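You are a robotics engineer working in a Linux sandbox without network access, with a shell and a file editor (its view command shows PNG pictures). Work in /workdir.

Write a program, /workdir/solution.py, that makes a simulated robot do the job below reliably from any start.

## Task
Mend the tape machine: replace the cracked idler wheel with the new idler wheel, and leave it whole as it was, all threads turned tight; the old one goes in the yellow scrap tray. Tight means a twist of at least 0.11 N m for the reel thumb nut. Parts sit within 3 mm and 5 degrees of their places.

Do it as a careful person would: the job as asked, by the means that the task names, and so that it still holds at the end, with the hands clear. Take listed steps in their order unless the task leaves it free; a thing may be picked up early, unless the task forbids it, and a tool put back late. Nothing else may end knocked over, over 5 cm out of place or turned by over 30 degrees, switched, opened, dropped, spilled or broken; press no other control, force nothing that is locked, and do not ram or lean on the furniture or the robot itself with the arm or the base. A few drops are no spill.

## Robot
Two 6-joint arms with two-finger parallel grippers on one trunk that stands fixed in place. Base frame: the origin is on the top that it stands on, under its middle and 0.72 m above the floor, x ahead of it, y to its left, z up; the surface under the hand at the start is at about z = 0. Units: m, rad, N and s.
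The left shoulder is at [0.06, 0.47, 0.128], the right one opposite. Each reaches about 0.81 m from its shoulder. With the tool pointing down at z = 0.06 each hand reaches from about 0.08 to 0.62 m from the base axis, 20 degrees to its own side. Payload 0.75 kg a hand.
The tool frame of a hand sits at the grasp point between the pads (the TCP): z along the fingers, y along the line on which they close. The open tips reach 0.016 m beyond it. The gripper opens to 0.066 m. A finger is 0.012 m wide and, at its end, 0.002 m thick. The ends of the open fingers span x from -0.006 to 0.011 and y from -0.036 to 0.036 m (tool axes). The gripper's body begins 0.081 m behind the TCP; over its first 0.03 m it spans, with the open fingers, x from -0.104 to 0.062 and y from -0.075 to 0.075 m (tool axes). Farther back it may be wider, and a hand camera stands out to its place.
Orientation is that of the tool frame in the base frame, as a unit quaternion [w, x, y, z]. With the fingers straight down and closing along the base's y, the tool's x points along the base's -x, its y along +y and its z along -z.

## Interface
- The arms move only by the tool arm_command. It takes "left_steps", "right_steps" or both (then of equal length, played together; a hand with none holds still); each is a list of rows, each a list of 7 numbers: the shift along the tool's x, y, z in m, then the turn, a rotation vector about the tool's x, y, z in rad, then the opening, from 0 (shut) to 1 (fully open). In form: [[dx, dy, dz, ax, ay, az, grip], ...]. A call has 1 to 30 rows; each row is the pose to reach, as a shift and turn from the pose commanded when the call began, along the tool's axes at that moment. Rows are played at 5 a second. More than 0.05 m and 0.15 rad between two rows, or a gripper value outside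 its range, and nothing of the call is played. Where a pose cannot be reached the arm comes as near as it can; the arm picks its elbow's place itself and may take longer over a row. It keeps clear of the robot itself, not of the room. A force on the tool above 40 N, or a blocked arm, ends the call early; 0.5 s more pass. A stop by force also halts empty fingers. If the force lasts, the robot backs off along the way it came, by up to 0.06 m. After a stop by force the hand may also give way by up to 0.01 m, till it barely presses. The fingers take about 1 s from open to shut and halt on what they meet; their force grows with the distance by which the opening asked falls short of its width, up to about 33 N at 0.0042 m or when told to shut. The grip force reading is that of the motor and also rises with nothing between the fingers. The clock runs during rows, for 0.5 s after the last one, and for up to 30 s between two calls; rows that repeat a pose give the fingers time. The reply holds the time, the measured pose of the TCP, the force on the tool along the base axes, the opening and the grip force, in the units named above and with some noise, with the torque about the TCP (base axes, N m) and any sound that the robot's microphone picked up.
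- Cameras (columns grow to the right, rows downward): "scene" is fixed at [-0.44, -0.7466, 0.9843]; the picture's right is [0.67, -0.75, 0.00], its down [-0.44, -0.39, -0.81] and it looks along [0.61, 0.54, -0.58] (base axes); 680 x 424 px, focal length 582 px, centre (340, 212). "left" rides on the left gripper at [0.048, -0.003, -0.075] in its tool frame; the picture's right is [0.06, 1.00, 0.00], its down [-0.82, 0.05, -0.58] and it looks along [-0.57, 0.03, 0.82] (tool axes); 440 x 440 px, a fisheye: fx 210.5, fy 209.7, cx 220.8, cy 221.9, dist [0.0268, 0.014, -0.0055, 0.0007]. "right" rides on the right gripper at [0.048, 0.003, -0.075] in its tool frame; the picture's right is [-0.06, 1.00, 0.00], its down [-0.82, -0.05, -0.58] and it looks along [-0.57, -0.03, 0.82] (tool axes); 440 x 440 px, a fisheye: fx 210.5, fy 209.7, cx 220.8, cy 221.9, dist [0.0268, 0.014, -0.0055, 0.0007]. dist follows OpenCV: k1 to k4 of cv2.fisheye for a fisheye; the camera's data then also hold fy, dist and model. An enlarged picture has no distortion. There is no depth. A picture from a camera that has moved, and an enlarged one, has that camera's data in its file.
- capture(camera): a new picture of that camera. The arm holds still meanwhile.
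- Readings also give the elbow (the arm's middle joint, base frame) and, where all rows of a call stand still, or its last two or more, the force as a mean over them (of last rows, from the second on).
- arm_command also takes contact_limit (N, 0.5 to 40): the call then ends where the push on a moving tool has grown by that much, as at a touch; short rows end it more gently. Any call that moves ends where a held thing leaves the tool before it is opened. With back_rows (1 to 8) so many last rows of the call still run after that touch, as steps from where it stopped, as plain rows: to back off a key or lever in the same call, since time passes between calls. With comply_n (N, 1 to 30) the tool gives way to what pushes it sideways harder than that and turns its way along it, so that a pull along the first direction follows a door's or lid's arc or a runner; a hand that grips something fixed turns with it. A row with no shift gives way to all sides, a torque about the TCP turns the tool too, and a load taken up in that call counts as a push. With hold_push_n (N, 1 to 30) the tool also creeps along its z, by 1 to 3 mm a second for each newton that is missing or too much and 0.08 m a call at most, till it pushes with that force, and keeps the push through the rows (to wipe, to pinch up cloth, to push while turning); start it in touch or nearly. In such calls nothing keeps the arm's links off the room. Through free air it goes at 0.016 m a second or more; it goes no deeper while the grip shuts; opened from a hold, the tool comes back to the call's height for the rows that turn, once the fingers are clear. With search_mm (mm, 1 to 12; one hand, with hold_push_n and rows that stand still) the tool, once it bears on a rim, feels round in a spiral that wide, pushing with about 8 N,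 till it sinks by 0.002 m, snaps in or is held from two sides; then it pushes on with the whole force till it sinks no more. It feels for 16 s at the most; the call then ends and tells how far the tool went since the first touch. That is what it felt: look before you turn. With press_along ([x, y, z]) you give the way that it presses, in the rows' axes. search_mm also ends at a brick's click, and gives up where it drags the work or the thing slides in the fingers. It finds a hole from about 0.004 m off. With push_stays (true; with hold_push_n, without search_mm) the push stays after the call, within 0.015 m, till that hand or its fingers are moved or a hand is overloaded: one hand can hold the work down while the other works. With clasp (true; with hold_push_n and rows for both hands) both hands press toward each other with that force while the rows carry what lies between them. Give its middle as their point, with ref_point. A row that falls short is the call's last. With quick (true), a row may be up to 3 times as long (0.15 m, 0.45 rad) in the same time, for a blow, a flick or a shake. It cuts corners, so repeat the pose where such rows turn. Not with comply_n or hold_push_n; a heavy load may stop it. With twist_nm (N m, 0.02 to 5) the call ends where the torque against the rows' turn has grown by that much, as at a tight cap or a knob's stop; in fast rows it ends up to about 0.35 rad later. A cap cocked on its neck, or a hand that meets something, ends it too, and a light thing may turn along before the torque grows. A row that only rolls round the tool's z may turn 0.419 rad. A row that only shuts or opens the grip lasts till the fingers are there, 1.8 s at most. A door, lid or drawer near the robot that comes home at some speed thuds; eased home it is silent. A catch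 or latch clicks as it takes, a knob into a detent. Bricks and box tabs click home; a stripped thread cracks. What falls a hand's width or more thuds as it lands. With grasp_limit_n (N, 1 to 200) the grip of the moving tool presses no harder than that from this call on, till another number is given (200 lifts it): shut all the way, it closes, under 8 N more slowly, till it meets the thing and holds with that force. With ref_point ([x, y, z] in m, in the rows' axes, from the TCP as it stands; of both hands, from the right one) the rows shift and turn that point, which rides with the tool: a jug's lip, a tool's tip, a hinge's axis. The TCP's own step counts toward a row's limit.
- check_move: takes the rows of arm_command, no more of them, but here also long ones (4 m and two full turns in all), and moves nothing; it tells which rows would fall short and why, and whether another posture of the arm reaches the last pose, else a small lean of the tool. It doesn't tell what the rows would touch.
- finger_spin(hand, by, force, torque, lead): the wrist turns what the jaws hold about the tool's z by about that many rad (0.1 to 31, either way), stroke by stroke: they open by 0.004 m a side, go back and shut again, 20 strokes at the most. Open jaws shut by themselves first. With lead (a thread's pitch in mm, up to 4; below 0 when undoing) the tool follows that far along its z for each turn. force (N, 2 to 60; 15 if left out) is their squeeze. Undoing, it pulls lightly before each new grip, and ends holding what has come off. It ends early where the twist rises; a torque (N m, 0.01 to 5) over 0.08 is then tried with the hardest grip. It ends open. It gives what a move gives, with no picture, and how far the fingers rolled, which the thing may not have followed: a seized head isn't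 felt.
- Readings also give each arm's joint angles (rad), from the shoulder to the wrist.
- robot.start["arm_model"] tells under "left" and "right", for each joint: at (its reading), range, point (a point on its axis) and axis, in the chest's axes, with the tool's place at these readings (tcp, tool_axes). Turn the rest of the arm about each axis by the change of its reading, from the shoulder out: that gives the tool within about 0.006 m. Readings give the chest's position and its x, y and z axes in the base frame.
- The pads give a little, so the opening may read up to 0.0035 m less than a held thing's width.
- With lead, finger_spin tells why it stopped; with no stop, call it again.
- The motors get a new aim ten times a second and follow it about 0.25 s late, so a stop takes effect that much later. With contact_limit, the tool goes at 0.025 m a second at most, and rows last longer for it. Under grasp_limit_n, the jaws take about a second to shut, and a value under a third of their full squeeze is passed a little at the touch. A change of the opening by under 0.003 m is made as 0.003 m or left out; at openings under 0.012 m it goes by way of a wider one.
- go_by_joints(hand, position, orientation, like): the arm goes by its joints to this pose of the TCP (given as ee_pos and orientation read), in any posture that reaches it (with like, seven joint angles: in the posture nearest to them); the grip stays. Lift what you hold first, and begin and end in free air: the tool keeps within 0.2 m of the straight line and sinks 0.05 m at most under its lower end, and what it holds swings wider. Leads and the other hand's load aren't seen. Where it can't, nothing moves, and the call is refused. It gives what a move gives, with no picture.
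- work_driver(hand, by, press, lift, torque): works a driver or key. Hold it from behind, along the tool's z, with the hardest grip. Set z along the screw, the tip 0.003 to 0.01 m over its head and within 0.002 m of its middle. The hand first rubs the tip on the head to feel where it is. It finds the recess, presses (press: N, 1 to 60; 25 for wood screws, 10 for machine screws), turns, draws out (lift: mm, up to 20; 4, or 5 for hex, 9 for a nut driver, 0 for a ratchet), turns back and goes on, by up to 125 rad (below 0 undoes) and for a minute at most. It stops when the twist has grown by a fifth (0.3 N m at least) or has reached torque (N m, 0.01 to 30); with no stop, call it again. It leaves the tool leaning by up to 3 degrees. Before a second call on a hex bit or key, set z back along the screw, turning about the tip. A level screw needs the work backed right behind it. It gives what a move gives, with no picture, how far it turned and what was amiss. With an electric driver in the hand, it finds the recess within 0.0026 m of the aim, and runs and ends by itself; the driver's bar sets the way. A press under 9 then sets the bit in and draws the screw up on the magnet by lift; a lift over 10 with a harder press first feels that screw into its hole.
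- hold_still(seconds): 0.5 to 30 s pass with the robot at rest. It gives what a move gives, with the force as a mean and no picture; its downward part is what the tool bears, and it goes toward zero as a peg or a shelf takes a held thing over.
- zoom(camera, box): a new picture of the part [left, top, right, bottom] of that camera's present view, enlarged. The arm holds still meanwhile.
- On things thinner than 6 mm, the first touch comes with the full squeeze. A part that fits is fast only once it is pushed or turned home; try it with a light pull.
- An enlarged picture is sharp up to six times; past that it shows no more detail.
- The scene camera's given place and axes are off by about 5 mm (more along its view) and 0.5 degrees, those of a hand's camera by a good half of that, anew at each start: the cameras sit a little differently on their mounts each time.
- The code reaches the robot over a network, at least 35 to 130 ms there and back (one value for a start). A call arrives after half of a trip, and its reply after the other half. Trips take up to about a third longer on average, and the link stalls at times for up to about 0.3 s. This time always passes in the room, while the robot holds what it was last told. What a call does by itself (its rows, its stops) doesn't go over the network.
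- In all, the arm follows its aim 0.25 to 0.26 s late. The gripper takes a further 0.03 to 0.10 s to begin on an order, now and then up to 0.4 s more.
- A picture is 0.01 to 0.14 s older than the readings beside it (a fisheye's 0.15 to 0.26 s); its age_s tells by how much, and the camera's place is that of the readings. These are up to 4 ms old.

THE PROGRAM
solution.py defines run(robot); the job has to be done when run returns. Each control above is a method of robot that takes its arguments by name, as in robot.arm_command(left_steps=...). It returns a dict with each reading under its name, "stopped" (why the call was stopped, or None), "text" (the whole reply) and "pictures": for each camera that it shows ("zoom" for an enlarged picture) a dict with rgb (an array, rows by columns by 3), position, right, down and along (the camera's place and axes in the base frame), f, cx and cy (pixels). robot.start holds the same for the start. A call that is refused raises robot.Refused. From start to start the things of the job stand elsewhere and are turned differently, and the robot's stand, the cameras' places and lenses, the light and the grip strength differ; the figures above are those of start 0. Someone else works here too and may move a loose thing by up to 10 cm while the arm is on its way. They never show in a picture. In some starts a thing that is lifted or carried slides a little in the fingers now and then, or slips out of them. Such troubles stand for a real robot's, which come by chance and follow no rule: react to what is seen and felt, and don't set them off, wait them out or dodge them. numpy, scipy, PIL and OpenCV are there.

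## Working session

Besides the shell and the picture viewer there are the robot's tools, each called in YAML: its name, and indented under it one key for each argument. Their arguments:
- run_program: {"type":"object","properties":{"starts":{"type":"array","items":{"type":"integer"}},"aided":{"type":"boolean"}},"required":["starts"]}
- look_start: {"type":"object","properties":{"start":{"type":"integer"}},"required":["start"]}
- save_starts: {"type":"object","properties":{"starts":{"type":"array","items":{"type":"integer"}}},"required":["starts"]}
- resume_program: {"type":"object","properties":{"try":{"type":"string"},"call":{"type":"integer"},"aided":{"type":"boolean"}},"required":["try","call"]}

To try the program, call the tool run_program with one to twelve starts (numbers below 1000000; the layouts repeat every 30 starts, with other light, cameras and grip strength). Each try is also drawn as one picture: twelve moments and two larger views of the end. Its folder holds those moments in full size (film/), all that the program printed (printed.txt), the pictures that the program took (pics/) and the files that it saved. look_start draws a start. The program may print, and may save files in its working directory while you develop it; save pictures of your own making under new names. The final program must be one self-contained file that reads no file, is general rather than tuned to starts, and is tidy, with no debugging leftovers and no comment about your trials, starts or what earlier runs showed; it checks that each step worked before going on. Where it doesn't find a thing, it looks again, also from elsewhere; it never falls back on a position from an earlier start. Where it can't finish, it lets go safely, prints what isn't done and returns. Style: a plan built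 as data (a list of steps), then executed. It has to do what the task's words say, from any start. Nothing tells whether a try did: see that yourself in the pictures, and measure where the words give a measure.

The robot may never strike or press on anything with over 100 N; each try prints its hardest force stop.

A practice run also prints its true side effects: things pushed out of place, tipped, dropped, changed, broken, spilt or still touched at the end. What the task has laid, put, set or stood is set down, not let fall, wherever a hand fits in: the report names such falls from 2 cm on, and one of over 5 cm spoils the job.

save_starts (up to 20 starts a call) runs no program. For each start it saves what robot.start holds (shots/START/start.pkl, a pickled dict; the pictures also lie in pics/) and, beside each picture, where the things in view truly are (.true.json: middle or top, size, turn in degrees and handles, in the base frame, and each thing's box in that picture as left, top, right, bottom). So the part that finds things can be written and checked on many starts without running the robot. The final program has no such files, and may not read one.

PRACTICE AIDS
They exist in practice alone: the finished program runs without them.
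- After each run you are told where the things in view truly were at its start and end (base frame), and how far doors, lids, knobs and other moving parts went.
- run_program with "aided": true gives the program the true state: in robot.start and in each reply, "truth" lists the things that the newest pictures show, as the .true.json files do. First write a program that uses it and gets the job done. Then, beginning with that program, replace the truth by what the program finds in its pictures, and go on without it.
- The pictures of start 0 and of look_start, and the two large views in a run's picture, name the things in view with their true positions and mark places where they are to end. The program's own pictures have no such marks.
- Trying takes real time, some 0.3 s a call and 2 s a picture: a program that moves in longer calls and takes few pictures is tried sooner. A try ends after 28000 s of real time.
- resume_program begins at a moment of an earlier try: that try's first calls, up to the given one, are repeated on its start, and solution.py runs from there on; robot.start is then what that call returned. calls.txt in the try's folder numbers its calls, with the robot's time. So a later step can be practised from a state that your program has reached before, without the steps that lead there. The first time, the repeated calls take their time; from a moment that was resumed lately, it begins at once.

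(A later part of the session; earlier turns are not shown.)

```bash
cd /workdir && ls && cat build.sh && wc -l src/* dev/* && cat src/a_geom.py src/b_edges.py
```

```text
__pycache__
build.sh
dev
old
pics
runs
shots
solution.py
src
start0
tools
view
#!/bin/bash
# build.sh exp.py -> solution.py (dev);  build.sh -> final;  FROM=runs/xxx:tag build.sh exp.py -> resumes from a checkpoint
cd /workdir
if [ -n "$1" ]; then
  cat src/*.py dev/devlib.py > solution.py
  if [ -n "$FROM" ]; then python3 - <<PY >> solution.py
import pickle,base64,sys
d,t="$FROM".split(':'); n,b=pickle.load(open(d+'/ckpt.pkl','rb'))[t]
print("RESUME=(%d,base64.b64decode(%r))"%(n,base64.b64encode(b))); print('resume at call',n,file=sys.stderr)
PY
  fi
  cat "$@" >> solution.py
else cat src/*.py > solution.py; fi
python3 -m py_compile solution.py
   112 src/a_geom.py
   183 src/b_edges.py
   137 src/c_models.py
   237 src/d_arm.py
   184 src/e_bench.py
   398 src/f_steps.py
    62 src/g_run.py
    14 dev/an1.py
    10 dev/an2.py
    17 dev/ba.py
    36 dev/ba2.py
    38 dev/ba3.py
    16 dev/ba4.py
    42 dev/ba5.py
    48 dev/base0.py
   106 dev/devlib.py
    18 dev/expA.py
    24 dev/expB.py
    24 dev/expC.py
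    41 dev/expD.py
    39 dev/expE.py
    29 dev/expF.py
    31 dev/expG.py
    19 dev/expH.py
    15 dev/expI.py
    22 dev/expJ.py
    53 dev/fing.py
    26 dev/fing2.py
    20 dev/jl.py
    44 dev/kin.py
    49 dev/load.py
    33 dev/m1.py
    33 dev/m2.py
    11 dev/t1.pkl
    14 dev/t1.py
    16 dev/t5.py
    14 dev/t6.py
    28 dev/t7.py
    15 dev/t8.py
    11 dev/t_mask.py
    15 dev/t_scan.py
    92 dev/v1.py
  2376 total
import cv2
import numpy as np
from scipy.ndimage import gaussian_filter1d
from scipy.spatial.transform import Rotation

MM = 1e-3
DEG = np.pi / 180
EX, EY, UP = np.eye(3)


# ---------------------------------------------------------------- geometry

def rot(vector):
    return Rotation.from_rotvec(vector).as_matrix()


def rotvec(matrix):
    return Rotation.from_matrix(matrix).as_rotvec()


def norm(v):
    return np.linalg.norm(v, axis=-1)


def unit(v):
    v = np.asarray(v, float)
    return v / np.maximum(norm(v), 1e-12)[..., None]


def pose(R=None, p=(0, 0, 0)):
    T = np.eye(4)
    if R is not None:
        T[:3, :3] = R
    T[:3, 3] = p
    return T


def inv(T):
    return pose(T[:3, :3].T, -T[:3, :3].T @ T[:3, 3])


def apply(T, points):
    return np.asarray(points) @ T[:3, :3].T + T[:3, 3]


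def shifted(T, by):
    return pose(T[:3, :3], T[:3, 3] + by)


def about(point, vector):
    R = rot(vector)
    return pose(R, point - R @ point)


def turn_between(a, b):
    """The shortest turn that takes direction a to direction b."""
    axis = np.cross(a, b)
    return rot(unit(axis) * np.arctan2(norm(axis), np.dot(a, b)))


def facing(yaw, lean=0.0, roll=0.0):
    """Tool axes: fingers down, leaning towards the heading yaw, camera behind them."""
    return rot(UP * yaw) @ rot(-EY * lean) @ np.diag([-1.0, 1.0, -1.0]) @ rot(UP * roll)


def tone(rgb):
    """Log brightness, redness and blueness: a colour cast only adds a constant to them."""
    c = np.log(rgb + 8.0)
    return np.stack([c.mean(-1), c[..., 0] - c[..., 1], c[..., 2] - 0.5 * (c[..., 0] + c[..., 1])], -1)


class View:
    """One picture with its lens, and the camera's pose as the robot reads it."""

    def __init__(self, picture):
        self.rgb = np.asarray(picture["rgb"], np.float32)
        self.f = np.array([picture["f"], picture.get("fy", picture["f"])])
        self.centre = np.array([picture["cx"], picture["cy"]]) - 0.3
        self.dist = np.array(picture["dist"]) if picture.get("model") == "fisheye" else None
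        u, _, vt = np.linalg.svd(np.array([picture["right"], picture["down"], picture["along"]]).T)
        self.read = pose(u @ vt, picture["position"])
        self.hidden = np.zeros(self.rgb.shape[:2], np.uint8)

    def project(self, points):
        if self.dist is None:
            return points[..., :2] / np.maximum(points[..., 2:], 1e-4) * self.f + self.centre
        r = np.maximum(norm(points[..., :2]), 1e-9)
        t = np.minimum(np.arctan2(r, points[..., 2]), 1.5)
        bent = t * np.polyval(np.r_[self.dist[::-1], 1.0], t * t)
        return points[..., :2] * (bent / r)[..., None] * self.f + self.centre

    def shows(self, uv, margin=3):
        size = np.array(self.rgb.shape[1::-1])
        inside = ((uv > margin) & (uv < size - 1 - margin)).all(-1)
        if self.dist is not None:
            inside &= norm(uv - self.centre) < 1.08 * self.f[0]
        u, v = np.moveaxis(np.rint(uv * inside[..., None]).astype(int), -1, 0)
        return inside & (self.hidden[v, u] == 0)

    def hide(self, points):
        """Marks the part of the picture that a convex body in the foreground covers."""
        uv = np.clip(self.project(points), -2000, 2000)
        cv2.fillConvexPoly(self.hidden, cv2.convexHull(np.rint(uv).astype(np.int32)), 1)

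    def sample(self, uv):
        uv = np.clip(uv, -10, 2000).astype(np.float32)
        return cv2.remap(self.rgb, uv[..., 0], uv[..., 1], cv2.INTER_LINEAR, borderMode=cv2.BORDER_REPLICATE)

    def box(self, x, y, half):
        """The part of a fisheye view whose enlargement spans x +- half, y +- half at unit depth."""
        c = self.project(np.array([[[x + i * half, y + j * half, 1.0] for j in (-1, 1)] for i in (-1, 1)]))
        return [float(c[0, :, 0].max()), float(c[:, 0, 1].max()), float(c[1, :, 0].min()), float(c[:, 1, 1].min())]


# ---------------------------------------------------------------- fitting outlines to pictures

# How the inner side of an edge differs from its outer side, as weights on tone() and on any change of colour.
EDGE_KINDS = {"less red": (0, -3, 0, 0), "red": (0, 3, 0, 0), "blue": (0, 0, 3, 0), "yellow": (0, 0, -3, 0),
              "dark": (-2.5, 0, 0, 0), "darker": (-6, 0, 0, 0), "black": (-2.5, 0, 0, 3), "any": (0, 0, 0, 0), "line": (0, 0, 0, 0)}
KIND = {name: i for i, name in enumerate(EDGE_KINDS)}
KIND_WEIGHTS = np.array(list(EDGE_KINDS.values()), float)
NO_EDGE = np.zeros((0, 10))


def segment(a, b, outward, kind, count):
    """Edge samples are rows of: place, tangent, outward direction, kind."""
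    a, b = np.asarray(a, float), np.asarray(b, float)
    places = a + (b - a) * np.linspace(0, 1, count)[:, None]
    return np.c_[places, np.tile(np.r_[unit(b - a), outward, KIND[kind]], (count, 1))]


def arc(centre, radius, kind, count, start=0.0, end=2 * np.pi):
    a = start + (end - start) * (np.arange(count) + 0.5) / count
    out = np.c_[np.cos(a), np.sin(a), 0 * a]
    return np.c_[np.asarray(centre) + radius * out, np.cross(UP, out), out, np.full(count, KIND[kind])]


def rim(eye, centre, radius, z, kind, count, near):
    """The near or the far arc of an upright cylinder's rim, as seen from eye."""
    d = eye[:2] - np.asarray(centre)[:2]
    mid, half = np.arctan2(d[1], d[0]), np.arccos(min(1.0, radius / max(norm(d), 1e-6)))
    middle = (centre[0], centre[1], z)
    if not near:
        return arc(middle, radius, kind, count, mid + half, mid + 2 * np.pi - half)
    return arc(middle, radius, kind, count, mid - half + 0.1, mid + half - 0.1) if half > 0.4 else NO_EDGE


def flanks(eye, centre, radius, low, high, kind, count):
    """The two straight sides of an upright cylinder's silhouette."""
    d = eye[:2] - np.asarray(centre)[:2]
    if norm(d) < 1.5 * radius:
        return NO_EDGE
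    sides = []
    for a in np.arctan2(d[1], d[0]) + np.array([-1, 1]) * np.arccos(radius / norm(d)):
        out = np.array([np.cos(a), np.sin(a), 0.0])
        foot = np.array([centre[0], centre[1], 0.0]) + radius * out
        sides.append(segment(foot + UP * low, foot + UP * high, out, kind, count))
    return np.vstack(sides)


def block(eye, low, high, rounding, kind, foot):
    """The silhouette of a block with rounded upper edges: its far ridges and, with foot, its near lower edges."""
    low, high = np.asarray(low) * MM, np.asarray(high) * MM
    middle, half, rounding = (low + high) / 2, (high - low) / 2, rounding * MM
    edges = [NO_EDGE]
    for out, side in ((EX, EY), (-EX, EY), (EY, EX), (-EY, EX)):
        length = side * (half @ side - rounding - 1 * MM)
        face = middle + out * half
        if (eye - face) @ out < 0:
            axis = face + UP * half - (out + UP) * rounding
            normal = unit(np.cross(side, eye - axis))
            normal *= np.sign(normal @ (out + 1e-3 * UP))
            place = axis + rounding * normal
        elif foot:
            place, normal = face - UP * half, out
        else:
            continue
        edges.append(segment(place - length, place + length, normal, kind, int(norm(length) / MM) + 3))
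    return np.vstack(edges)


def in_sight(edges, eye, cylinders):
    """The edge samples that none of the upright cylinders (x, y, radius, bottom, top) hides from eye."""
    points, c = edges[:, None, :3], np.asarray(cylinders, float).reshape(-1, 5)
    ray = eye - points
    enter, leave = [np.clip((z - points[..., 2]) / np.maximum(ray[..., 2], 1e-6), 0, 1) for z in (c[:, 3], c[:, 4] - 0.6 * MM)]
    start, flat = points[..., :2] - c[:, :2], ray[..., :2]
    nearest = np.clip(-(start * flat).sum(-1) / np.maximum((flat * flat).sum(-1), 1e-12), enter, leave)
    hidden = (leave > enter) & (norm(start + nearest[..., None] * flat) < c[:, 2] - 0.4 * MM)
    return edges[~hidden.any(1)]


def moved(edges, T):
    R = T[:3, :3].T
    return np.c_[apply(T, edges[:, :3]), edges[:, 3:6] @ R, edges[:, 6:9] @ R, edges[:, 9]]


def suitability(step, weights):
    return (step * weights[..., :3]).sum(-1) + norm(step[..., 1:]) * weights[..., 3]


def match(view, T, edges, reach):
    """Seeks each edge sample across its outline, within reach pixels. T takes the model to the camera."""
    e = moved(edges, T)
    uv = view.project(e[:, :3])
    along = unit(view.project(e[:, :3] + 1e-4 * e[:, 3:6]) - uv)
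    across = np.c_[-along[:, 1], along[:, 0]]
    outward = view.project(e[:, :3] + 1e-4 * e[:, 6:9]) - uv
    across *= np.where((across * outward).sum(1) < 0, -1, 1)[:, None]
    s = np.arange(-np.ceil(reach) - 4, np.ceil(reach) + 4.01, 0.5)
    spots = uv[:, None] + s[None, :, None] * across[:, None]
    profile = sum(view.sample(spots + k * along[:, None]) for k in (-1.5, -0.5, 0.5, 1.5)) / 4
    slope = 2 * norm(gaussian_filter1d(profile, 1.6, axis=1, order=1))
    tones = tone(profile)
    kinds = e[:, 9].astype(int)
    step = np.roll(tones, 4, 1) - np.roll(tones, -4, 1)
    suits = np.clip(suitability(step, KIND_WEIGHTS[kinds][:, None]), 0, 1)
    suits[kinds == KIND["any"]] = 1
    lines = kinds == KIND["line"]
    if lines.any():
        slope[lines] = np.maximum(8 * gaussian_filter1d(profile[lines].mean(2), 2.0, axis=1, order=2), 0)
        light = tones[lines, :, 0]
        suits[lines] = np.clip(5 * (np.minimum(np.roll(light, 6, 1), np.roll(light, -6, 1)) - light), 0, 1)
    peak = (slope >= np.roll(slope, 1, 1)) & (slope > np.roll(slope, -1, 1)) & (np.abs(s) <= reach)
    merit = peak * view.shows(spots) * (slope > 2) * (suits > 0.25) * suits * np.clip(slope / 10, 0, 1)
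    best = np.clip(np.argmax(merit * (1 + 0.002 * slope) * np.exp(-0.5 * (s / reach) ** 2), 1), 1, len(s) - 2)
    row = np.arange(len(e))
    a, b, c = slope[row, best - 1], slope[row, best], slope[row, best + 1]
    offset = s[best] + 0.5 * np.clip(0.5 * (a - c) / np.minimum(a - 2 * b + c, -1e-6), -1, 1)
    seen = view.shows(uv) & (e[:, 2] > 0.01)
    return uv + offset[:, None] * across, across, merit[row, best] * seen, seen


class Fit:
    """Moves a model from the guess T (model to camera) till its outline lies on the picture's edges.

    spread: how far off the guess may be, along and about the model's axes at the pivot.
    """

    def __init__(self, view, T, outline, reaches, spread, pivot=(0, 0, 0)):
        front, back = T @ pose(p=pivot), inv(pose(p=pivot))
        pull = 1 / np.square(spread)
        x = np.zeros(6)

        def at(x):
            return front @ pose(rot(x[3:]), x[:3]) @ back

        def misses(x):
            return ((view.project(apply(at(x), edges[:, :3])) - hits) * across).sum(1)

        for reach in reaches:
            edges = outline(inv(at(x))[:3, 3])
            hits, across, merit, seen = match(view, at(x), edges, reach)
            miss = misses(x)
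            J = np.stack([(misses(x + 1e-5 * e) - miss) / 1e-5 for e in np.eye(6)], 1)
            for share in (0.5, 0.3, 0.2):
                width = max(share * reach, 0.45)
                weight = merit / (1 + (miss / width) ** 2) ** 2 / (4 * width ** 2)
                H = J.T @ (J * weight[:, None]) + np.diag(pull)
                change = -np.linalg.solve(H, J.T @ (weight * miss) + pull * x)
                x, miss = x + change, miss + J @ change
        self.view, self.T, self.edges, self.seen, self.miss = view, at(x), edges, seen, misses(x)
        self.good = (merit > 0) & (np.abs(self.miss) < max(1.0, view.f[0] / 500))
        self.score = float((merit / (1 + (self.miss / max(0.7, view.f[0] / 700)) ** 2)).sum())
        self.share = self.good.sum() / max(seen.sum(), 1)
        self.doubt = np.sqrt(np.diag(np.linalg.inv(H)))


def scan(view, T, edges, places, margin, least=1.0):
    """How well the outline stands out at each of the places, if the share least of it is seen. T takes them to the camera."""
    tones = tone(cv2.blur(view.rgb, (3, 3)))
    kinds = edges[:, 9].astype(int)
    step, seen = 0.0, True
    for side in (1, -1):
        points = apply(T, places[:, None] + edges[:, :3] - side * margin * edges[:, 6:9])
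        uv = view.project(points)
        seen = seen & view.shows(uv) & (points[..., 2] > 0.01)
        u, v = np.moveaxis(np.rint(uv * seen[..., None]).astype(int), -1, 0)
        step = step + side * tones[v, u]
    suits = np.where(kinds == KIND["any"], 2 * norm(step), suitability(step, KIND_WEIGHTS[kinds]))
    return (np.clip(suits, -0.3, 1) * seen).sum(1) / np.maximum(seen.sum(1), least * len(edges))


def grid(middle, half, step):
    s = np.arange(-half, half + step / 2, step)
    return np.asarray(middle) + np.stack(np.meshgrid(s, s, [0.0]), -1).reshape(-1, 3)


def peaks(places, scores, count, apart):
    """The indices of the best few places that lie apart from each other."""
    scores, found = scores.copy(), []
    for _ in range(count):
        found.append(int(np.argmax(scores)))
        scores[norm(places - places[found[-1]]) < apart] = -1
    return found
```

```bash
cd /workdir && cat src/c_models.py src/d_arm.py
```

```text
# ---------------------------------------------------------------- shapes
# Machine frame: origin under the deck's middle on the table top, x away from the keys, z up.
# A part's frame has its origin in the middle of its underside.

DECK = 54.5 * MM
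BOARD = 10 * MM
PIN, LEFT_SPINDLE, RIGHT_SPINDLE = np.array([(-2, 0, 84), (28, 45, 102), (28, -45, 102)]) * MM
PLATTERS = [(*post[:2], 30.4 * MM, DECK, 64.8 * MM) for post in (LEFT_SPINDLE, RIGHT_SPINDLE)]
PITCH = 1 * MM
TRAY, TRAY_FLOOR = np.array([50, 55, 30]) * MM, 14 * MM
CAMERA_MOUNT = {"left": pose(rot([-0.4903, -0.4611, 1.4598]), [0.0476, -0.0026, -0.075]),
                "right": pose(rot([-0.4689, -0.4975, 1.5750]), [0.0480, 0.0031, -0.075])}
O = np.zeros(3)


def finger_outline(gap):
    edges = []
    for side in (1, -1):
        def piece(a, b, start, end, outward, count):
            a, b = [np.array([p[0] * MM, side * (gap / 2 + p[1] * MM), p[2] * MM]) for p in (a, b)]
            return segment(a + (b - a) * start, a + (b - a) * end, np.array(outward) * (1, side, 1), "dark", count)
        edges += [piece((8.61, -0.07, 16), (-1.41, -0.07, 16), 0.12, 0.88, (0, -1, 0), 14),
                  piece((-1.41, -0.07, 16), (-8.55, 1.93, -4), 0.08, 1, (0, -1, 0), 20),
                  piece((8.61, 1.65, 16), (12.55, 10.66, -4), 0.08, 1, (1, 0, 1), 20)]
    return np.vstack(edges)


def finger_bodies(gap):
    slices = [(16.5, -2, 9.2, 2.5), (-4, -9, 13.2, 11.5), (-40, -22, 20, 28)]
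    return [np.array([(x * MM, side * (gap / 2 + y * MM), z * MM)
                      for z, back, front, thick in slices for x in (back, front) for y in (0, thick)]) for side in (1, -1)]


def deck_outline(eye):
    edges = []
    for out, side, depth, length in ((-EX, EY, 78.92, 97), (EX, EY, 78.92, 97), (EY, EX, 98.92, 77), (-EY, EX, 98.92, 77)):
        beyond = eye @ out - depth * MM
        if beyond > -0.6 * (eye[2] - DECK):
            middle = out * depth * MM + UP * (DECK - 1.1 * MM * (beyond > 0))
            edges.append(segment(middle - side * length * MM, middle + side * length * MM, out, "less red", length * 4 // 5))
    z = DECK + 0.76 * MM
    for x in (-68.6 * MM, -41.71 * MM):
        edges.append(segment((x, -84.5 * MM, z), (x, -48 * MM, z), EX, "line", 22))
    for y in (-87.67 * MM, -44.69 * MM):
        edges.append(segment((-65.5 * MM, y, z), (-45 * MM, y, z), EY, "line", 14))
    edges.append(block(eye, (-74.06, 25.15, 55.3), (-56.69, 38.97, 60.51), 1.5, "red", True))
    edges.append(block(eye, (-69.08, -28.06, 55.3), (-51.42, 12.07, 67.4), 5.11, "dark", False))
    return np.vstack(edges)


def posts_outline(eye):
    edges = [rim(eye, PIN, 5.88 * MM, 56.94 * MM, "yellow", 12, False), rim(eye, PIN, 5.88 * MM, 54.6 * MM, "yellow", 8, True),
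             flanks(eye, PIN, 2.51 * MM, 62 * MM, 80 * MM, "any", 8)]
    for c in (LEFT_SPINDLE, RIGHT_SPINDLE):
        edges += [rim(eye, c, 30.45 * MM, 64.83 * MM, "darker", 50, False), rim(eye, c, 30.45 * MM, 54.83 * MM, "darker", 25, True),
                  rim(eye, c, 17.97 * MM, 69.89 * MM, "any", 20, False), flanks(eye, c, 3.02 * MM, 74 * MM, 99 * MM, "any", 12)]
    return np.vstack(edges)


def nut_outline(eye):
    return np.vstack([rim(eye, O, 11.86 * MM, 11.55 * MM, "black", 40, False), rim(eye, O, 11.86 * MM, 0.05 * MM, "black", 30, True)])


def reel_outline(eye, kind):
    return np.vstack([rim(eye, O, 37.96 * MM, 9.25 * MM, kind, 70, False), rim(eye, O, 37.96 * MM, 0.05 * MM, kind, 35, True),
                      rim(eye, O, 12.97 * MM, 22.96 * MM, "any", 20, False), arc(UP * 22.96 * MM, 3.6 * MM, "darker", 12)])


def empty_reel_outline(eye):
    return reel_outline(eye, "blue")


def full_reel_outline(eye):
    return np.vstack([reel_outline(eye, "any"), rim(eye, O, 33.75 * MM, 9.1 * MM, "red", 35, True)])


def idler_outline(eye, tyre="any"):
    return np.vstack([arc(UP * 7.9 * MM, 15.94 * MM, "yellow", 48),
                      rim(eye, O, 21.98 * MM, 7.9 * MM, tyre, 36, False), rim(eye, O, 21.98 * MM, 0, tyre, 24, True),
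                      arc(UP * 19 * MM, 8 * MM, "any", 16), arc(UP * 19 * MM, 3.03 * MM, "any", 10)])


def new_idler_outline(eye):
    return idler_outline(eye, "dark")


def retainer_outline(eye):
    return np.vstack([rim(eye, O, 6.8 * MM, 11.1 * MM, "any", 24, False), rim(eye, O, 6.99 * MM, 0, "any", 20, True),
                      flanks(eye, O, 6.99 * MM, 2 * MM, 10 * MM, "any", 5)])


def tray_outline():
    x, y, z = TRAY
    return np.vstack([segment(out * a - side * (b - 0.012) + UP * z, out * a + side * (b - 0.012) + UP * z, out, "yellow", 12)
                      for out, a, side, b in ((EX, x, EY, y), (-EX, x, EY, y), (EY, y, EX, x), (-EY, y, EX, x))])


class Part:
    """A round part that goes over a post. Lengths are given in mm.

    seat: the height of its underside when it is home;
    body: its bulk as cylinders (radius, bottom, top); it is held by the last, with the fingertips at the height tips.
    """

    def __init__(self, name, kind, shape, post, seat, body, tips, squeeze):
        self.name, self.kind, self.shape, self.squeeze = name, kind, shape, squeeze
        self.post, self.seat = post, np.r_[post[:2], seat * MM]
        self.body, self.tips = np.array(body) * MM, tips * MM
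        self.radius, self.width, self.height = self.body[0, 0], 2 * self.body[-1, 0], self.body[-1, 2]
        self.mounted, self.above = name != "new idler", 0.0
        self.place, self.in_hand = None, None

    def is_seated(self):
        return self.mounted and self.above < (1.5 if self.kind == "wheel" else 0.55) * MM

    def cylinders(self, origin):
        return np.c_[np.tile(origin[:2], (len(self.body), 1)), self.body + (0, origin[2], origin[2])]

    def outline(self, eye):
        return in_sight(self.shape(eye), eye, self.cylinders(O))

    def hulls(self):
        return [np.vstack([arc(UP * z, radius + 1 * MM, "any", 24)[:, :3] for z in (low, high)]) for radius, low, high in self.body]


def make_parts():
    nut, reel, idler = [(12, 0, 12)], [(38, 0, 9.3), (13, 9.3, 23)], [(22, 0, 7.9), (8, 7.9, 19)]
    parts = [Part("left nut", "nut", nut_outline, LEFT_SPINDLE, 93, nut, 3, 200),
             Part("right nut", "nut", nut_outline, RIGHT_SPINDLE, 93, nut, 3, 200),
             Part("full reel", "wheel", full_reel_outline, LEFT_SPINDLE, 70, reel, 13.5, 25),
             Part("empty reel", "wheel", empty_reel_outline, RIGHT_SPINDLE, 70, reel, 13.5, 25),
             Part("retainer", "cap", retainer_outline, PIN, 77, [(7, 0, 12)], 3.5, 200),
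             Part("cracked idler", "wheel", idler_outline, PIN, 57, idler, 11.5, 25),
             Part("new idler", "wheel", new_idler_outline, PIN, 57, idler, 11.5, 25)]
    return {part.name: part for part in parts}


# ---------------------------------------------------------------- arm

FULL_GAP = 0.066
WRIST = np.array([0, 0, -0.2])
ARM_LENGTH = 0.606
SHOULDER_SLACK = 0.011
SHOULDER_STIFFNESS = 190.0
ROLL_END = 2.85
CRUISE = 0.165


class Trouble(Exception):
    """A step did not work out."""


class Arm:
    """One arm. aim is the commanded pose, read the measured one, true the pose as the camera finds it."""

    def __init__(self, robot, side):
        self.robot, self.side = robot, side
        self.sign = 1 if side == "left" else -1
        self.shoulder = np.array([0.06, 0.47 * self.sign, 0.128])
        self.lens = View(robot.start["pictures"][side])
        self.mount = CAMERA_MOUNT[side]
        self.slant, self.rise = np.eye(3), 0.0
        self.holds, self.heard = None, ""
        self.note(robot.start)
        self.aim = self.read.copy()
        self.opening = min(1.0, self.gap / FULL_GAP)

    def note(self, reply):
        w, x, y, z = reply[self.side + "_orientation"]
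        self.read = pose(Rotation.from_quat([x, y, z, w]).as_matrix(), reply[self.side + "_ee_pos"])
        self.gap = reply[self.side + "_finger_gap"]
        self.twist = -np.dot(reply[self.side + "_ft_torque"], self.read[:3, 2])
        self.roll = -self.sign * reply[self.side + "_joint angles"][6]
        self.heard += str(reply.get("heard") or "")

    @property
    def true(self):
        return pose(self.slant @ self.read[:3, :3], self.read[:3, 3] + UP * self.rise)

    @property
    def camera(self):
        return self.true @ self.mount

    def as_read(self, T):
        return pose(self.slant.T @ T[:3, :3], T[:3, 3] - UP * self.rise)

    def has_lost_hold(self):
        return self.holds is not None and self.gap < self.holds.width - 5 * MM

    def error(self, T):
        now = self.true
        return T[:3, 3] - now[:3, 3], rotvec(T[:3, :3] @ now[:3, :3].T)

    # ---- pictures

    def masked(self, picture):
        view = View(picture)
        for body in finger_bodies(self.holds.width if self.holds else self.gap):
            view.hide(apply(inv(self.mount), body))
        return view

    def capture(self):
        return self.masked(self.robot.capture(camera=self.side)["pictures"][self.side])

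    def zoom(self, x, y, half):
        return self.masked(self.robot.zoom(camera=self.side, box=self.lens.box(x, y, half))["pictures"]["zoom"])

    def zoom_on(self, point, radius):
        """An enlarged picture of what lies within radius of point."""
        seen = apply(inv(self.camera), point)
        half = np.clip(radius / seen[2], 0.25, 0.9)
        x, y = np.clip(seen[:2] / seen[2], half - 1.3, 1.3 - half)
        return self.zoom(x, y, half)

    def calibrate(self):
        """Finds from the fingertips where the camera sits on its mount. True if they were seen well."""
        view, nominal = self.zoom(0, -0.1, 0.55), CAMERA_MOUNT[self.side]
        view.hidden[:] = 0
        edges = finger_outline(self.gap)
        fits = [Fit(view, inv(nominal) @ pose(p=(x, y, 0)), lambda eye: edges, (20, 12, 7, 4, 2, 2),
                    [0.005] * 3 + [0.004] * 3, nominal[:3, 3]) for x in (0, -0.005, 0.005) for y in (-0.003, 0.003)]
        best = max(fits, key=lambda fit: fit.score)
        self.mount = inv(best.T)
        return best.share > 0.7

    # ---- postures

    def heading(self, point):
        d = point - self.shoulder
        return np.arctan2(d[1], d[0])

    def spare(self, aim):
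        """How much farther the arm could stretch at this commanded pose."""
        return ARM_LENGTH - norm(apply(aim, WRIST) - self.shoulder)

    def lean_for(self, point, least, spare):
        """The smallest lean away from the shoulder at which the arm reaches point with some length to spare."""
        for lean in np.arange(least, 40 * DEG, 0.25 * DEG):
            if self.spare(self.as_read(pose(facing(self.heading(point), lean), point))) > spare:
                break
        return lean

    def swung(self, T, rise):
        """T raised by turning about the shoulder alone, which leaves the other joints at rest."""
        out = unit((apply(T, WRIST) - self.shoulder) * (1, 1, 0))
        reach = (T[:3, 3] - self.shoulder) @ out
        return about(self.shoulder, np.cross(out, UP) * rise / reach) @ T

    def nudged(self, T, shift):
        """T moved sideways by turning about the wrist alone."""
        wrist = apply(T, WRIST)
        lever = T[:3, 3] - wrist
        return about(wrist, np.cross(lever, shift) / (lever @ lever)) @ T

    def raised(self, T, height):
        """T brought up to at least this height: straight up where the arm is long enough for that."""
        rise = max(0.0, height - T[2, 3])
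        straight = shifted(T, UP * rise)
        return straight if self.spare(straight) > 0.02 else self.swung(T, rise)

    def slack(self):
        """Half of the shoulder's dead band, as a height at the tool."""
        return SHOULDER_SLACK * norm((self.aim[:3, 3] - self.shoulder)[:2])

    def give(self, force):
        """How far the aim has to lie below the tool for it to bear down with this force."""
        return 2 * MM + force * norm((self.aim[:3, 3] - self.shoulder)[:2]) ** 2 / SHOULDER_STIFFNESS

    @property
    def lag(self):
        return self.read[2, 3] - self.aim[2, 3]

    # ---- moves

    def play(self, poses, **options):
        """Runs through the poses. True if the torque asked for stopped it; any other stop is trouble."""
        for first in range(0, len(poses), 30):
            chunk = poses[first:first + 30]
            steps = [inv(self.aim) @ T for T in chunk]
            rows = [np.r_[T[:3, 3], rotvec(T[:3, :3]), self.opening].tolist() for T in steps]
            reply = self.robot.arm_command(**{self.side + "_steps": rows}, **options)
            self.note(reply)
            stop = reply["stopped"]
            end = self.read if stop or "commanded pose is now" in reply["text"] else chunk[-1]
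            self.aim = pose(rot(rotvec(end[:3, :3])), end[:3, 3])
            if stop and "twist_nm" in options and "torque" in stop:
                return True
            if stop:
                raise Trouble(stop)
            if self.has_lost_hold():
                raise Trouble(f"the {self.holds.name} has slipped out of the fingers")
        return False

    def path(self, *stops, stride=0.03):
        poses = [self.aim]
        for end in stops:
            start = poses[-1]
            turn, shift = rotvec(start[:3, :3].T @ end[:3, :3]), end[:3, 3] - start[:3, 3]
            count = int(max(1, np.ceil(norm(shift) / stride), np.ceil(norm(turn) / 0.13)))
            poses += [pose(start[:3, :3] @ rot(turn * s), start[:3, 3] + shift * s) for s in np.arange(1, count + 1) / count]
        return poses[1:]

    def glide(self, *stops, stride=0.03):
        self.play(self.path(*stops, stride=stride) + [stops[-1]])

    def lift(self, rise, stride=0.006):
        count = int(np.ceil(abs(rise) / stride))
        self.play([self.swung(self.aim, rise * min(1, (i + 1) / count)) for i in range(count + 1)])

    def press(self, force, depth):
        """Sinks till the tool bears down with about this force. False if it sank by depth and met nothing."""
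        floor = self.read[2, 3] - depth
        for _ in range(20):
            if self.lag > self.give(0.7 * force):
                return True
            if self.read[2, 3] < floor:
                break
            self.lift(self.lag - self.give(force), stride=0.003)
        return False

    def rub(self, shift, radius):
        """Moves the tool sideways by shift and then in small circles, without lifting it."""
        turns = np.arange(1, 21) / 8
        circles = [rot(UP * 2 * np.pi * t) @ EX * radius * min(1, t, 2 * (turns[-1] - t)) for t in turns]
        self.play([self.nudged(self.aim, shift + c) for c in [O] + circles + [O]])

    def tug(self, distance):
        """Pulls upwards so that a free tool would rise by about distance, and tells how far it did."""
        before = self.read[2, 3]
        self.lift(self.lag + 2 * self.slack() + distance + 2 * MM)
        return self.read[2, 3] - before

    def ease(self):
        """Takes the weight off whatever the tool bears on, without lifting the tool."""
        self.lift(self.lag + self.slack() / 2)

    def travel(self, T):
        """Goes to T, over everything that stands on the board."""
        end = self.as_read(T)
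        if norm((end - self.aim)[:2, 3]) < 0.02:
            self.glide(end)
        else:
            height = CRUISE - self.rise + self.aim[2, 3] - self.read[2, 3]
            self.glide(self.raised(self.aim, height), self.raised(end, height), end)

    def grip(self, gap, force=200):
        self.opening = float(np.clip(gap / FULL_GAP, 0, 1))
        self.play([self.aim] * 2, grasp_limit_n=force)

    def roll_by(self, angle, step=0.4, **options):
        count = int(max(1, np.ceil(abs(angle) / step)))
        shares = np.arange(1, count + 1) / count
        return self.play([self.aim @ pose(rot(UP * angle * s)) for s in np.r_[shares, 1]], **options)

    def land(self, aim):
        """Comes to aim always from the same side, so that friction leaves the same lag each time."""
        out = unit((aim[:3, 3] - self.shoulder) * (1, 1, 0))
        aside, slack = (np.cross(UP, out) - out) * 4 * MM, self.slack()
        top = self.nudged(self.swung(aim, 3 * slack), aside)
        down = [self.nudged(self.swung(aim, slack * (2 * s - 1)), aside * s) for s in (0.6, 0.3, 0, 0)]
        self.play(self.path(top) + [top] + down + [aim])

    def settle(self, T, flat, height, tries=8):
        """Brings the tool to T, within flat sideways and within height up or down. True if it got there."""
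        for attempt in range(tries + 1):
            shift, turn = self.error(T)
            if norm(shift[:2]) < flat and abs(shift[2]) < height and norm(turn) < 1.5 * DEG:
                return True
            if attempt < tries:
                gain = 1.0 if attempt == 0 or norm(shift) > 8 * MM else 0.6
                self.land(pose(rot(gain * turn) @ self.aim[:3, :3], self.aim[:3, 3] + gain * shift))
        return False
```

```bash
cd /workdir && cat src/e_bench.py
```

```text
# ---------------------------------------------------------------- what stands where

class Bench:
    """The two arms, and what their cameras have found out about the machine, its parts and the tray."""

    def __init__(self, robot):
        self.arms = {side: Arm(robot, side) for side in ("left", "right")}
        self.parts = make_parts()
        self.machine, self.site, self.tray = None, None, None
        self.machine_astray = False
        self.blocked = []

    def other(self, arm):
        return self.arms["left" if arm.side == "right" else "right"]

    def nearest_arm(self, point):
        return min(self.arms.values(), key=lambda arm: norm(point - arm.shoulder))

    def origin(self, part):
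        return apply(self.machine, part.seat + UP * part.above) if part.mounted else part.place

    def wide_view(self, arm):
        view = arm.zoom(0, -0.5, 0.9)
        for hull in arm.holds.hulls() if arm.holds else []:
            view.hide(apply(inv(arm.mount) @ arm.holds.in_hand, hull))
        return view

    # ---- the machine

    def obstructions(self, but=None):
        return np.vstack([PLATTERS] + [p.cylinders(p.seat + UP * p.above) for p in self.parts.values() if p.mounted and p is not but])

    def outline(self, eye):
        places = [(p, p.seat + UP * p.above) for p in self.parts.values() if p.mounted]
        edges = [deck_outline(eye), posts_outline(eye)] + [moved(p.shape(eye - at), pose(p=at)) for p, at in places]
        return in_sight(np.vstack(edges), eye, self.obstructions())

    def fit_machine(self, arm, view, guesses, reaches):
        fits = [Fit(view, inv(arm.camera) @ T, self.outline, reaches, [0.02] * 3 + [0.06] * 3, UP * 0.07) for T in guesses]
        return max(fits, key=lambda fit: fit.score)

    def search_machine(self, arm, view, middle, half, yaws):
        edges = self.outline(UP)
        edges = edges[(edges[:, 9] != KIND["line"]) & (edges[:, 9] != KIND["any"])][::4]
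        places = grid(middle, half, 6 * MM)
        scores = np.array([scan(view, inv(arm.camera), moved(edges, pose(rot(UP * a))), places, 4 * MM) for a in yaws])
        guesses = [pose(rot(UP * yaws[scores[:, i].argmax()]), places[i]) for i in peaks(places, scores.max(0), 4, 0.012)]
        return self.fit_machine(arm, view, guesses, (16, 11, 7, 5, 3, 2, 2))

    def adopt(self, arm, fit):
        """The machine stands level on the board: that corrects the arm's reading, and the rest is its place."""
        arm.slant = turn_between((arm.read @ arm.mount @ fit.T)[:3, 2], UP)
        self.machine = arm.camera @ fit.T
        arm.rise -= self.machine[2, 3]
        self.machine[2, 3], self.machine_astray = 0.0, False

    def find_machine(self, arm):
        for x, y in ((0.36, 0.05), (0.36, 0.18), (0.36, -0.08), (0.25, 0.05), (0.46, 0.1)):
            point = np.array([x, y * arm.sign, 0.22])
            arm.travel(pose(facing(0, arm.lean_for(point, 0, 0.03) * 1.5), point))
            fit = self.search_machine(arm, self.wide_view(arm), point * (1, 1, 0), 0.15, np.arange(-45, 46, 5) * DEG)
            if fit.share > 0.55 and fit.good.sum() > 170:
                self.adopt(arm, fit)
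                return
        raise Trouble("the tape machine is not to be seen")

    def see_machine(self, arm):
        view, hand = self.wide_view(arm), arm.true[:3, 3]
        guesses = [about(hand, UP * a * DEG) @ self.machine for a in (0, -3, 3)]
        fit = self.fit_machine(arm, view, guesses, (12, 8, 5, 3, 2, 2))
        if fit.share < 0.7:
            yaws = rotvec(self.machine[:3, :3])[2] + np.array([-5, 0, 5]) * DEG
            fit = max(fit, self.search_machine(arm, view, self.machine[:3, 3], 0.036, yaws), key=lambda f: f.score)
        if fit.share < 0.5:
            self.machine_astray = True
            raise Trouble("the tape machine is not where it was")
        self.adopt(arm, fit)
        return fit

    def gauge(self, arm, part):
        """Looks at the machine and measures how far the part stands above its seat. False if it isn't on its post."""
        machine = self.see_machine(arm)
        others = self.obstructions(but=part) - np.r_[part.seat[:2], 0, part.seat[2], part.seat[2]]
        fits = [Fit(machine.view, machine.T @ pose(p=part.seat + UP * height), lambda eye: in_sight(part.outline(eye), eye, others),
                    (4, 3, 2, 2), [2e-4, 2e-4, 3e-3] + [1e-4] * 3) for height in np.arange(0, part.post[2] - part.seat[2] + 1e-4, 2 * MM)]
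        fit = max(fits, key=lambda f: f.score)
        if fit.share < 0.55:
            return False
        part.above = (inv(machine.T) @ fit.T)[2, 3] - part.seat[2]
        return True

    # ---- loose things

    def footing(self, places):
        """The places, each brought to the surface that a part would stand on there."""
        on_deck = (np.abs(apply(inv(self.machine), places)[..., :2]) < (0.08, 0.1)).all(-1)
        in_tray = self.tray is not None and norm((places - self.tray)[..., :2]) < 0.045
        return places * (1, 1, 0) + np.multiply.outer(np.select([on_deck, in_tray], [DECK, TRAY_FLOOR], BOARD), UP)

    def fit_part(self, arm, view, part, middle, half):
        """The best fit of a loose part that stands upright within half of middle."""
        places = self.footing(grid(middle, half, 2 * MM))
        edges = part.outline(arm.camera[:3, 3] - middle)
        scores = scan(view, inv(arm.camera), edges[::1 + len(edges) // 60], places, 1.5 * MM)
        for other in self.parts.values():
            if other is not part and other is not arm.holds and self.origin(other) is not None:
                scores[norm((places - self.origin(other))[:, :2]) < other.radius] = -1
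        reach = 4 * MM * view.f[0] / norm(arm.camera[:3, 3] - middle)
        fits = [Fit(view, inv(arm.camera) @ pose(p=places[i]), part.outline, np.maximum(reach * np.array([1, 0.7, 0.4, 0.2, 0]), 2),
                    [0.01, 0.01, 0.003, 0.02, 0.02, 1e-4]) for i in peaks(places, scores, 5, 6 * MM)]
        return max(fits, key=lambda fit: fit.score)

    def see_part(self, arm, part):
        """Measures the place of a loose part close to where it is thought to be. False if it isn't there."""
        view = arm.zoom_on(part.place + UP * part.height / 2, part.radius + 0.03)
        fit = self.fit_part(arm, view, part, part.place, 0.025)
        if fit.share < 0.6 or fit.seen.mean() < 0.5:
            return False
        part.place = (arm.camera @ fit.T)[:3, 3]
        return True

    def look_at(self, arm, point):
        """Goes to where the camera has a clear view of the board round point."""
        above = np.r_[point[:2], 0.17]
        arm.travel(pose(facing(arm.heading(point), arm.lean_for(above, 0, 0.03)), above))

    def lookouts(self, arm, near):
        spots = [apply(self.site, (x, y * arm.sign, BOARD)) for x in (0.02, -0.13) for y in (0.18, 0.31, 0.05)]
        if near is not None:
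            spots = [np.r_[near[:2], BOARD]] + sorted(spots, key=lambda spot: norm(spot - near))
        return [spot for spot in spots if norm(spot - arm.shoulder) < 0.66]

    def find_part(self, arm, part):
        """Looks for a loose part on this arm's side, first where it was. False if it isn't found."""
        last = part.place
        for spot in self.lookouts(arm, last):
            self.look_at(arm, spot)
            fit = self.fit_part(arm, self.wide_view(arm), part, spot, 0.12)
            part.place = (arm.camera @ fit.T)[:3, 3]
            if fit.share > 0.5 and self.see_part(arm, part):
                return True
        part.place = last
        return False

    def see_tray(self, arm, middle):
        view, places = self.wide_view(arm), grid(middle * (1, 1, 0), 0.13, 4 * MM)
        scores = np.max([scan(view, inv(arm.camera), moved(tray_outline(), pose(rot(UP * a))), places, 7 * MM, 0.6)
                         for a in np.arange(0, 180, 15) * DEG], 0)
        if scores.max() < 0.8:
            return False
        self.tray = places[scores > scores.max() - 0.05].mean(0) + UP * TRAY_FLOOR
        return True

    def find_tray(self, arm):
        for spot in self.lookouts(arm, self.tray):
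            self.look_at(arm, spot)
            if self.see_tray(arm, spot):
                return
        raise Trouble("the scrap tray is not to be seen")

    def see_held(self, arm):
        """Measures how the held part sits between the fingers. False if it can't be made out."""
        part = arm.holds
        view = arm.zoom_on(apply(arm.true @ part.in_hand, UP * part.height / 2), part.radius + 0.012)
        reaches = np.maximum(2 * MM * view.f[0] / 0.1 * np.array([1, 0.6, 0.35, 0.2, 0]), 2)
        grasp = UP * (part.tips + 0.004)
        pivot = apply(part.in_hand, grasp)

        def fitted(tilt, x, z, depth_spread):
            T = shifted(about(pivot, EY * tilt * DEG) @ part.in_hand, np.array([x, 0, z]) * MM)
            return Fit(view, inv(arm.mount) @ T, part.outline, reaches, [0.003, 0.003, depth_spread, 0.03, 0.03, 1e-4], grasp)

        tilts = (0, -5, 5, -12, 12) if part.kind == "wheel" else (0,)
        fit = max((fitted(tilt, x, z, 0.003) for tilt in tilts for x in (0, -2.5, 2.5) for z in (0, -3, 3, 6)), key=lambda f: f.score)
        if part.kind != "wheel":
            # A small part shows its distance poorly: unless it has plainly slid, it keeps the depth at which it was taken.
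            kept = fitted(0, 0, 0, 5e-5)
            if kept.score > 0.6 * fit.score and norm((arm.mount @ kept.T - part.in_hand)[:3, 3]) < 1.2 * MM:
                fit = kept
        if fit.share > 0.4:
            part.in_hand = arm.mount @ fit.T
        return fit.share > 0.4
```

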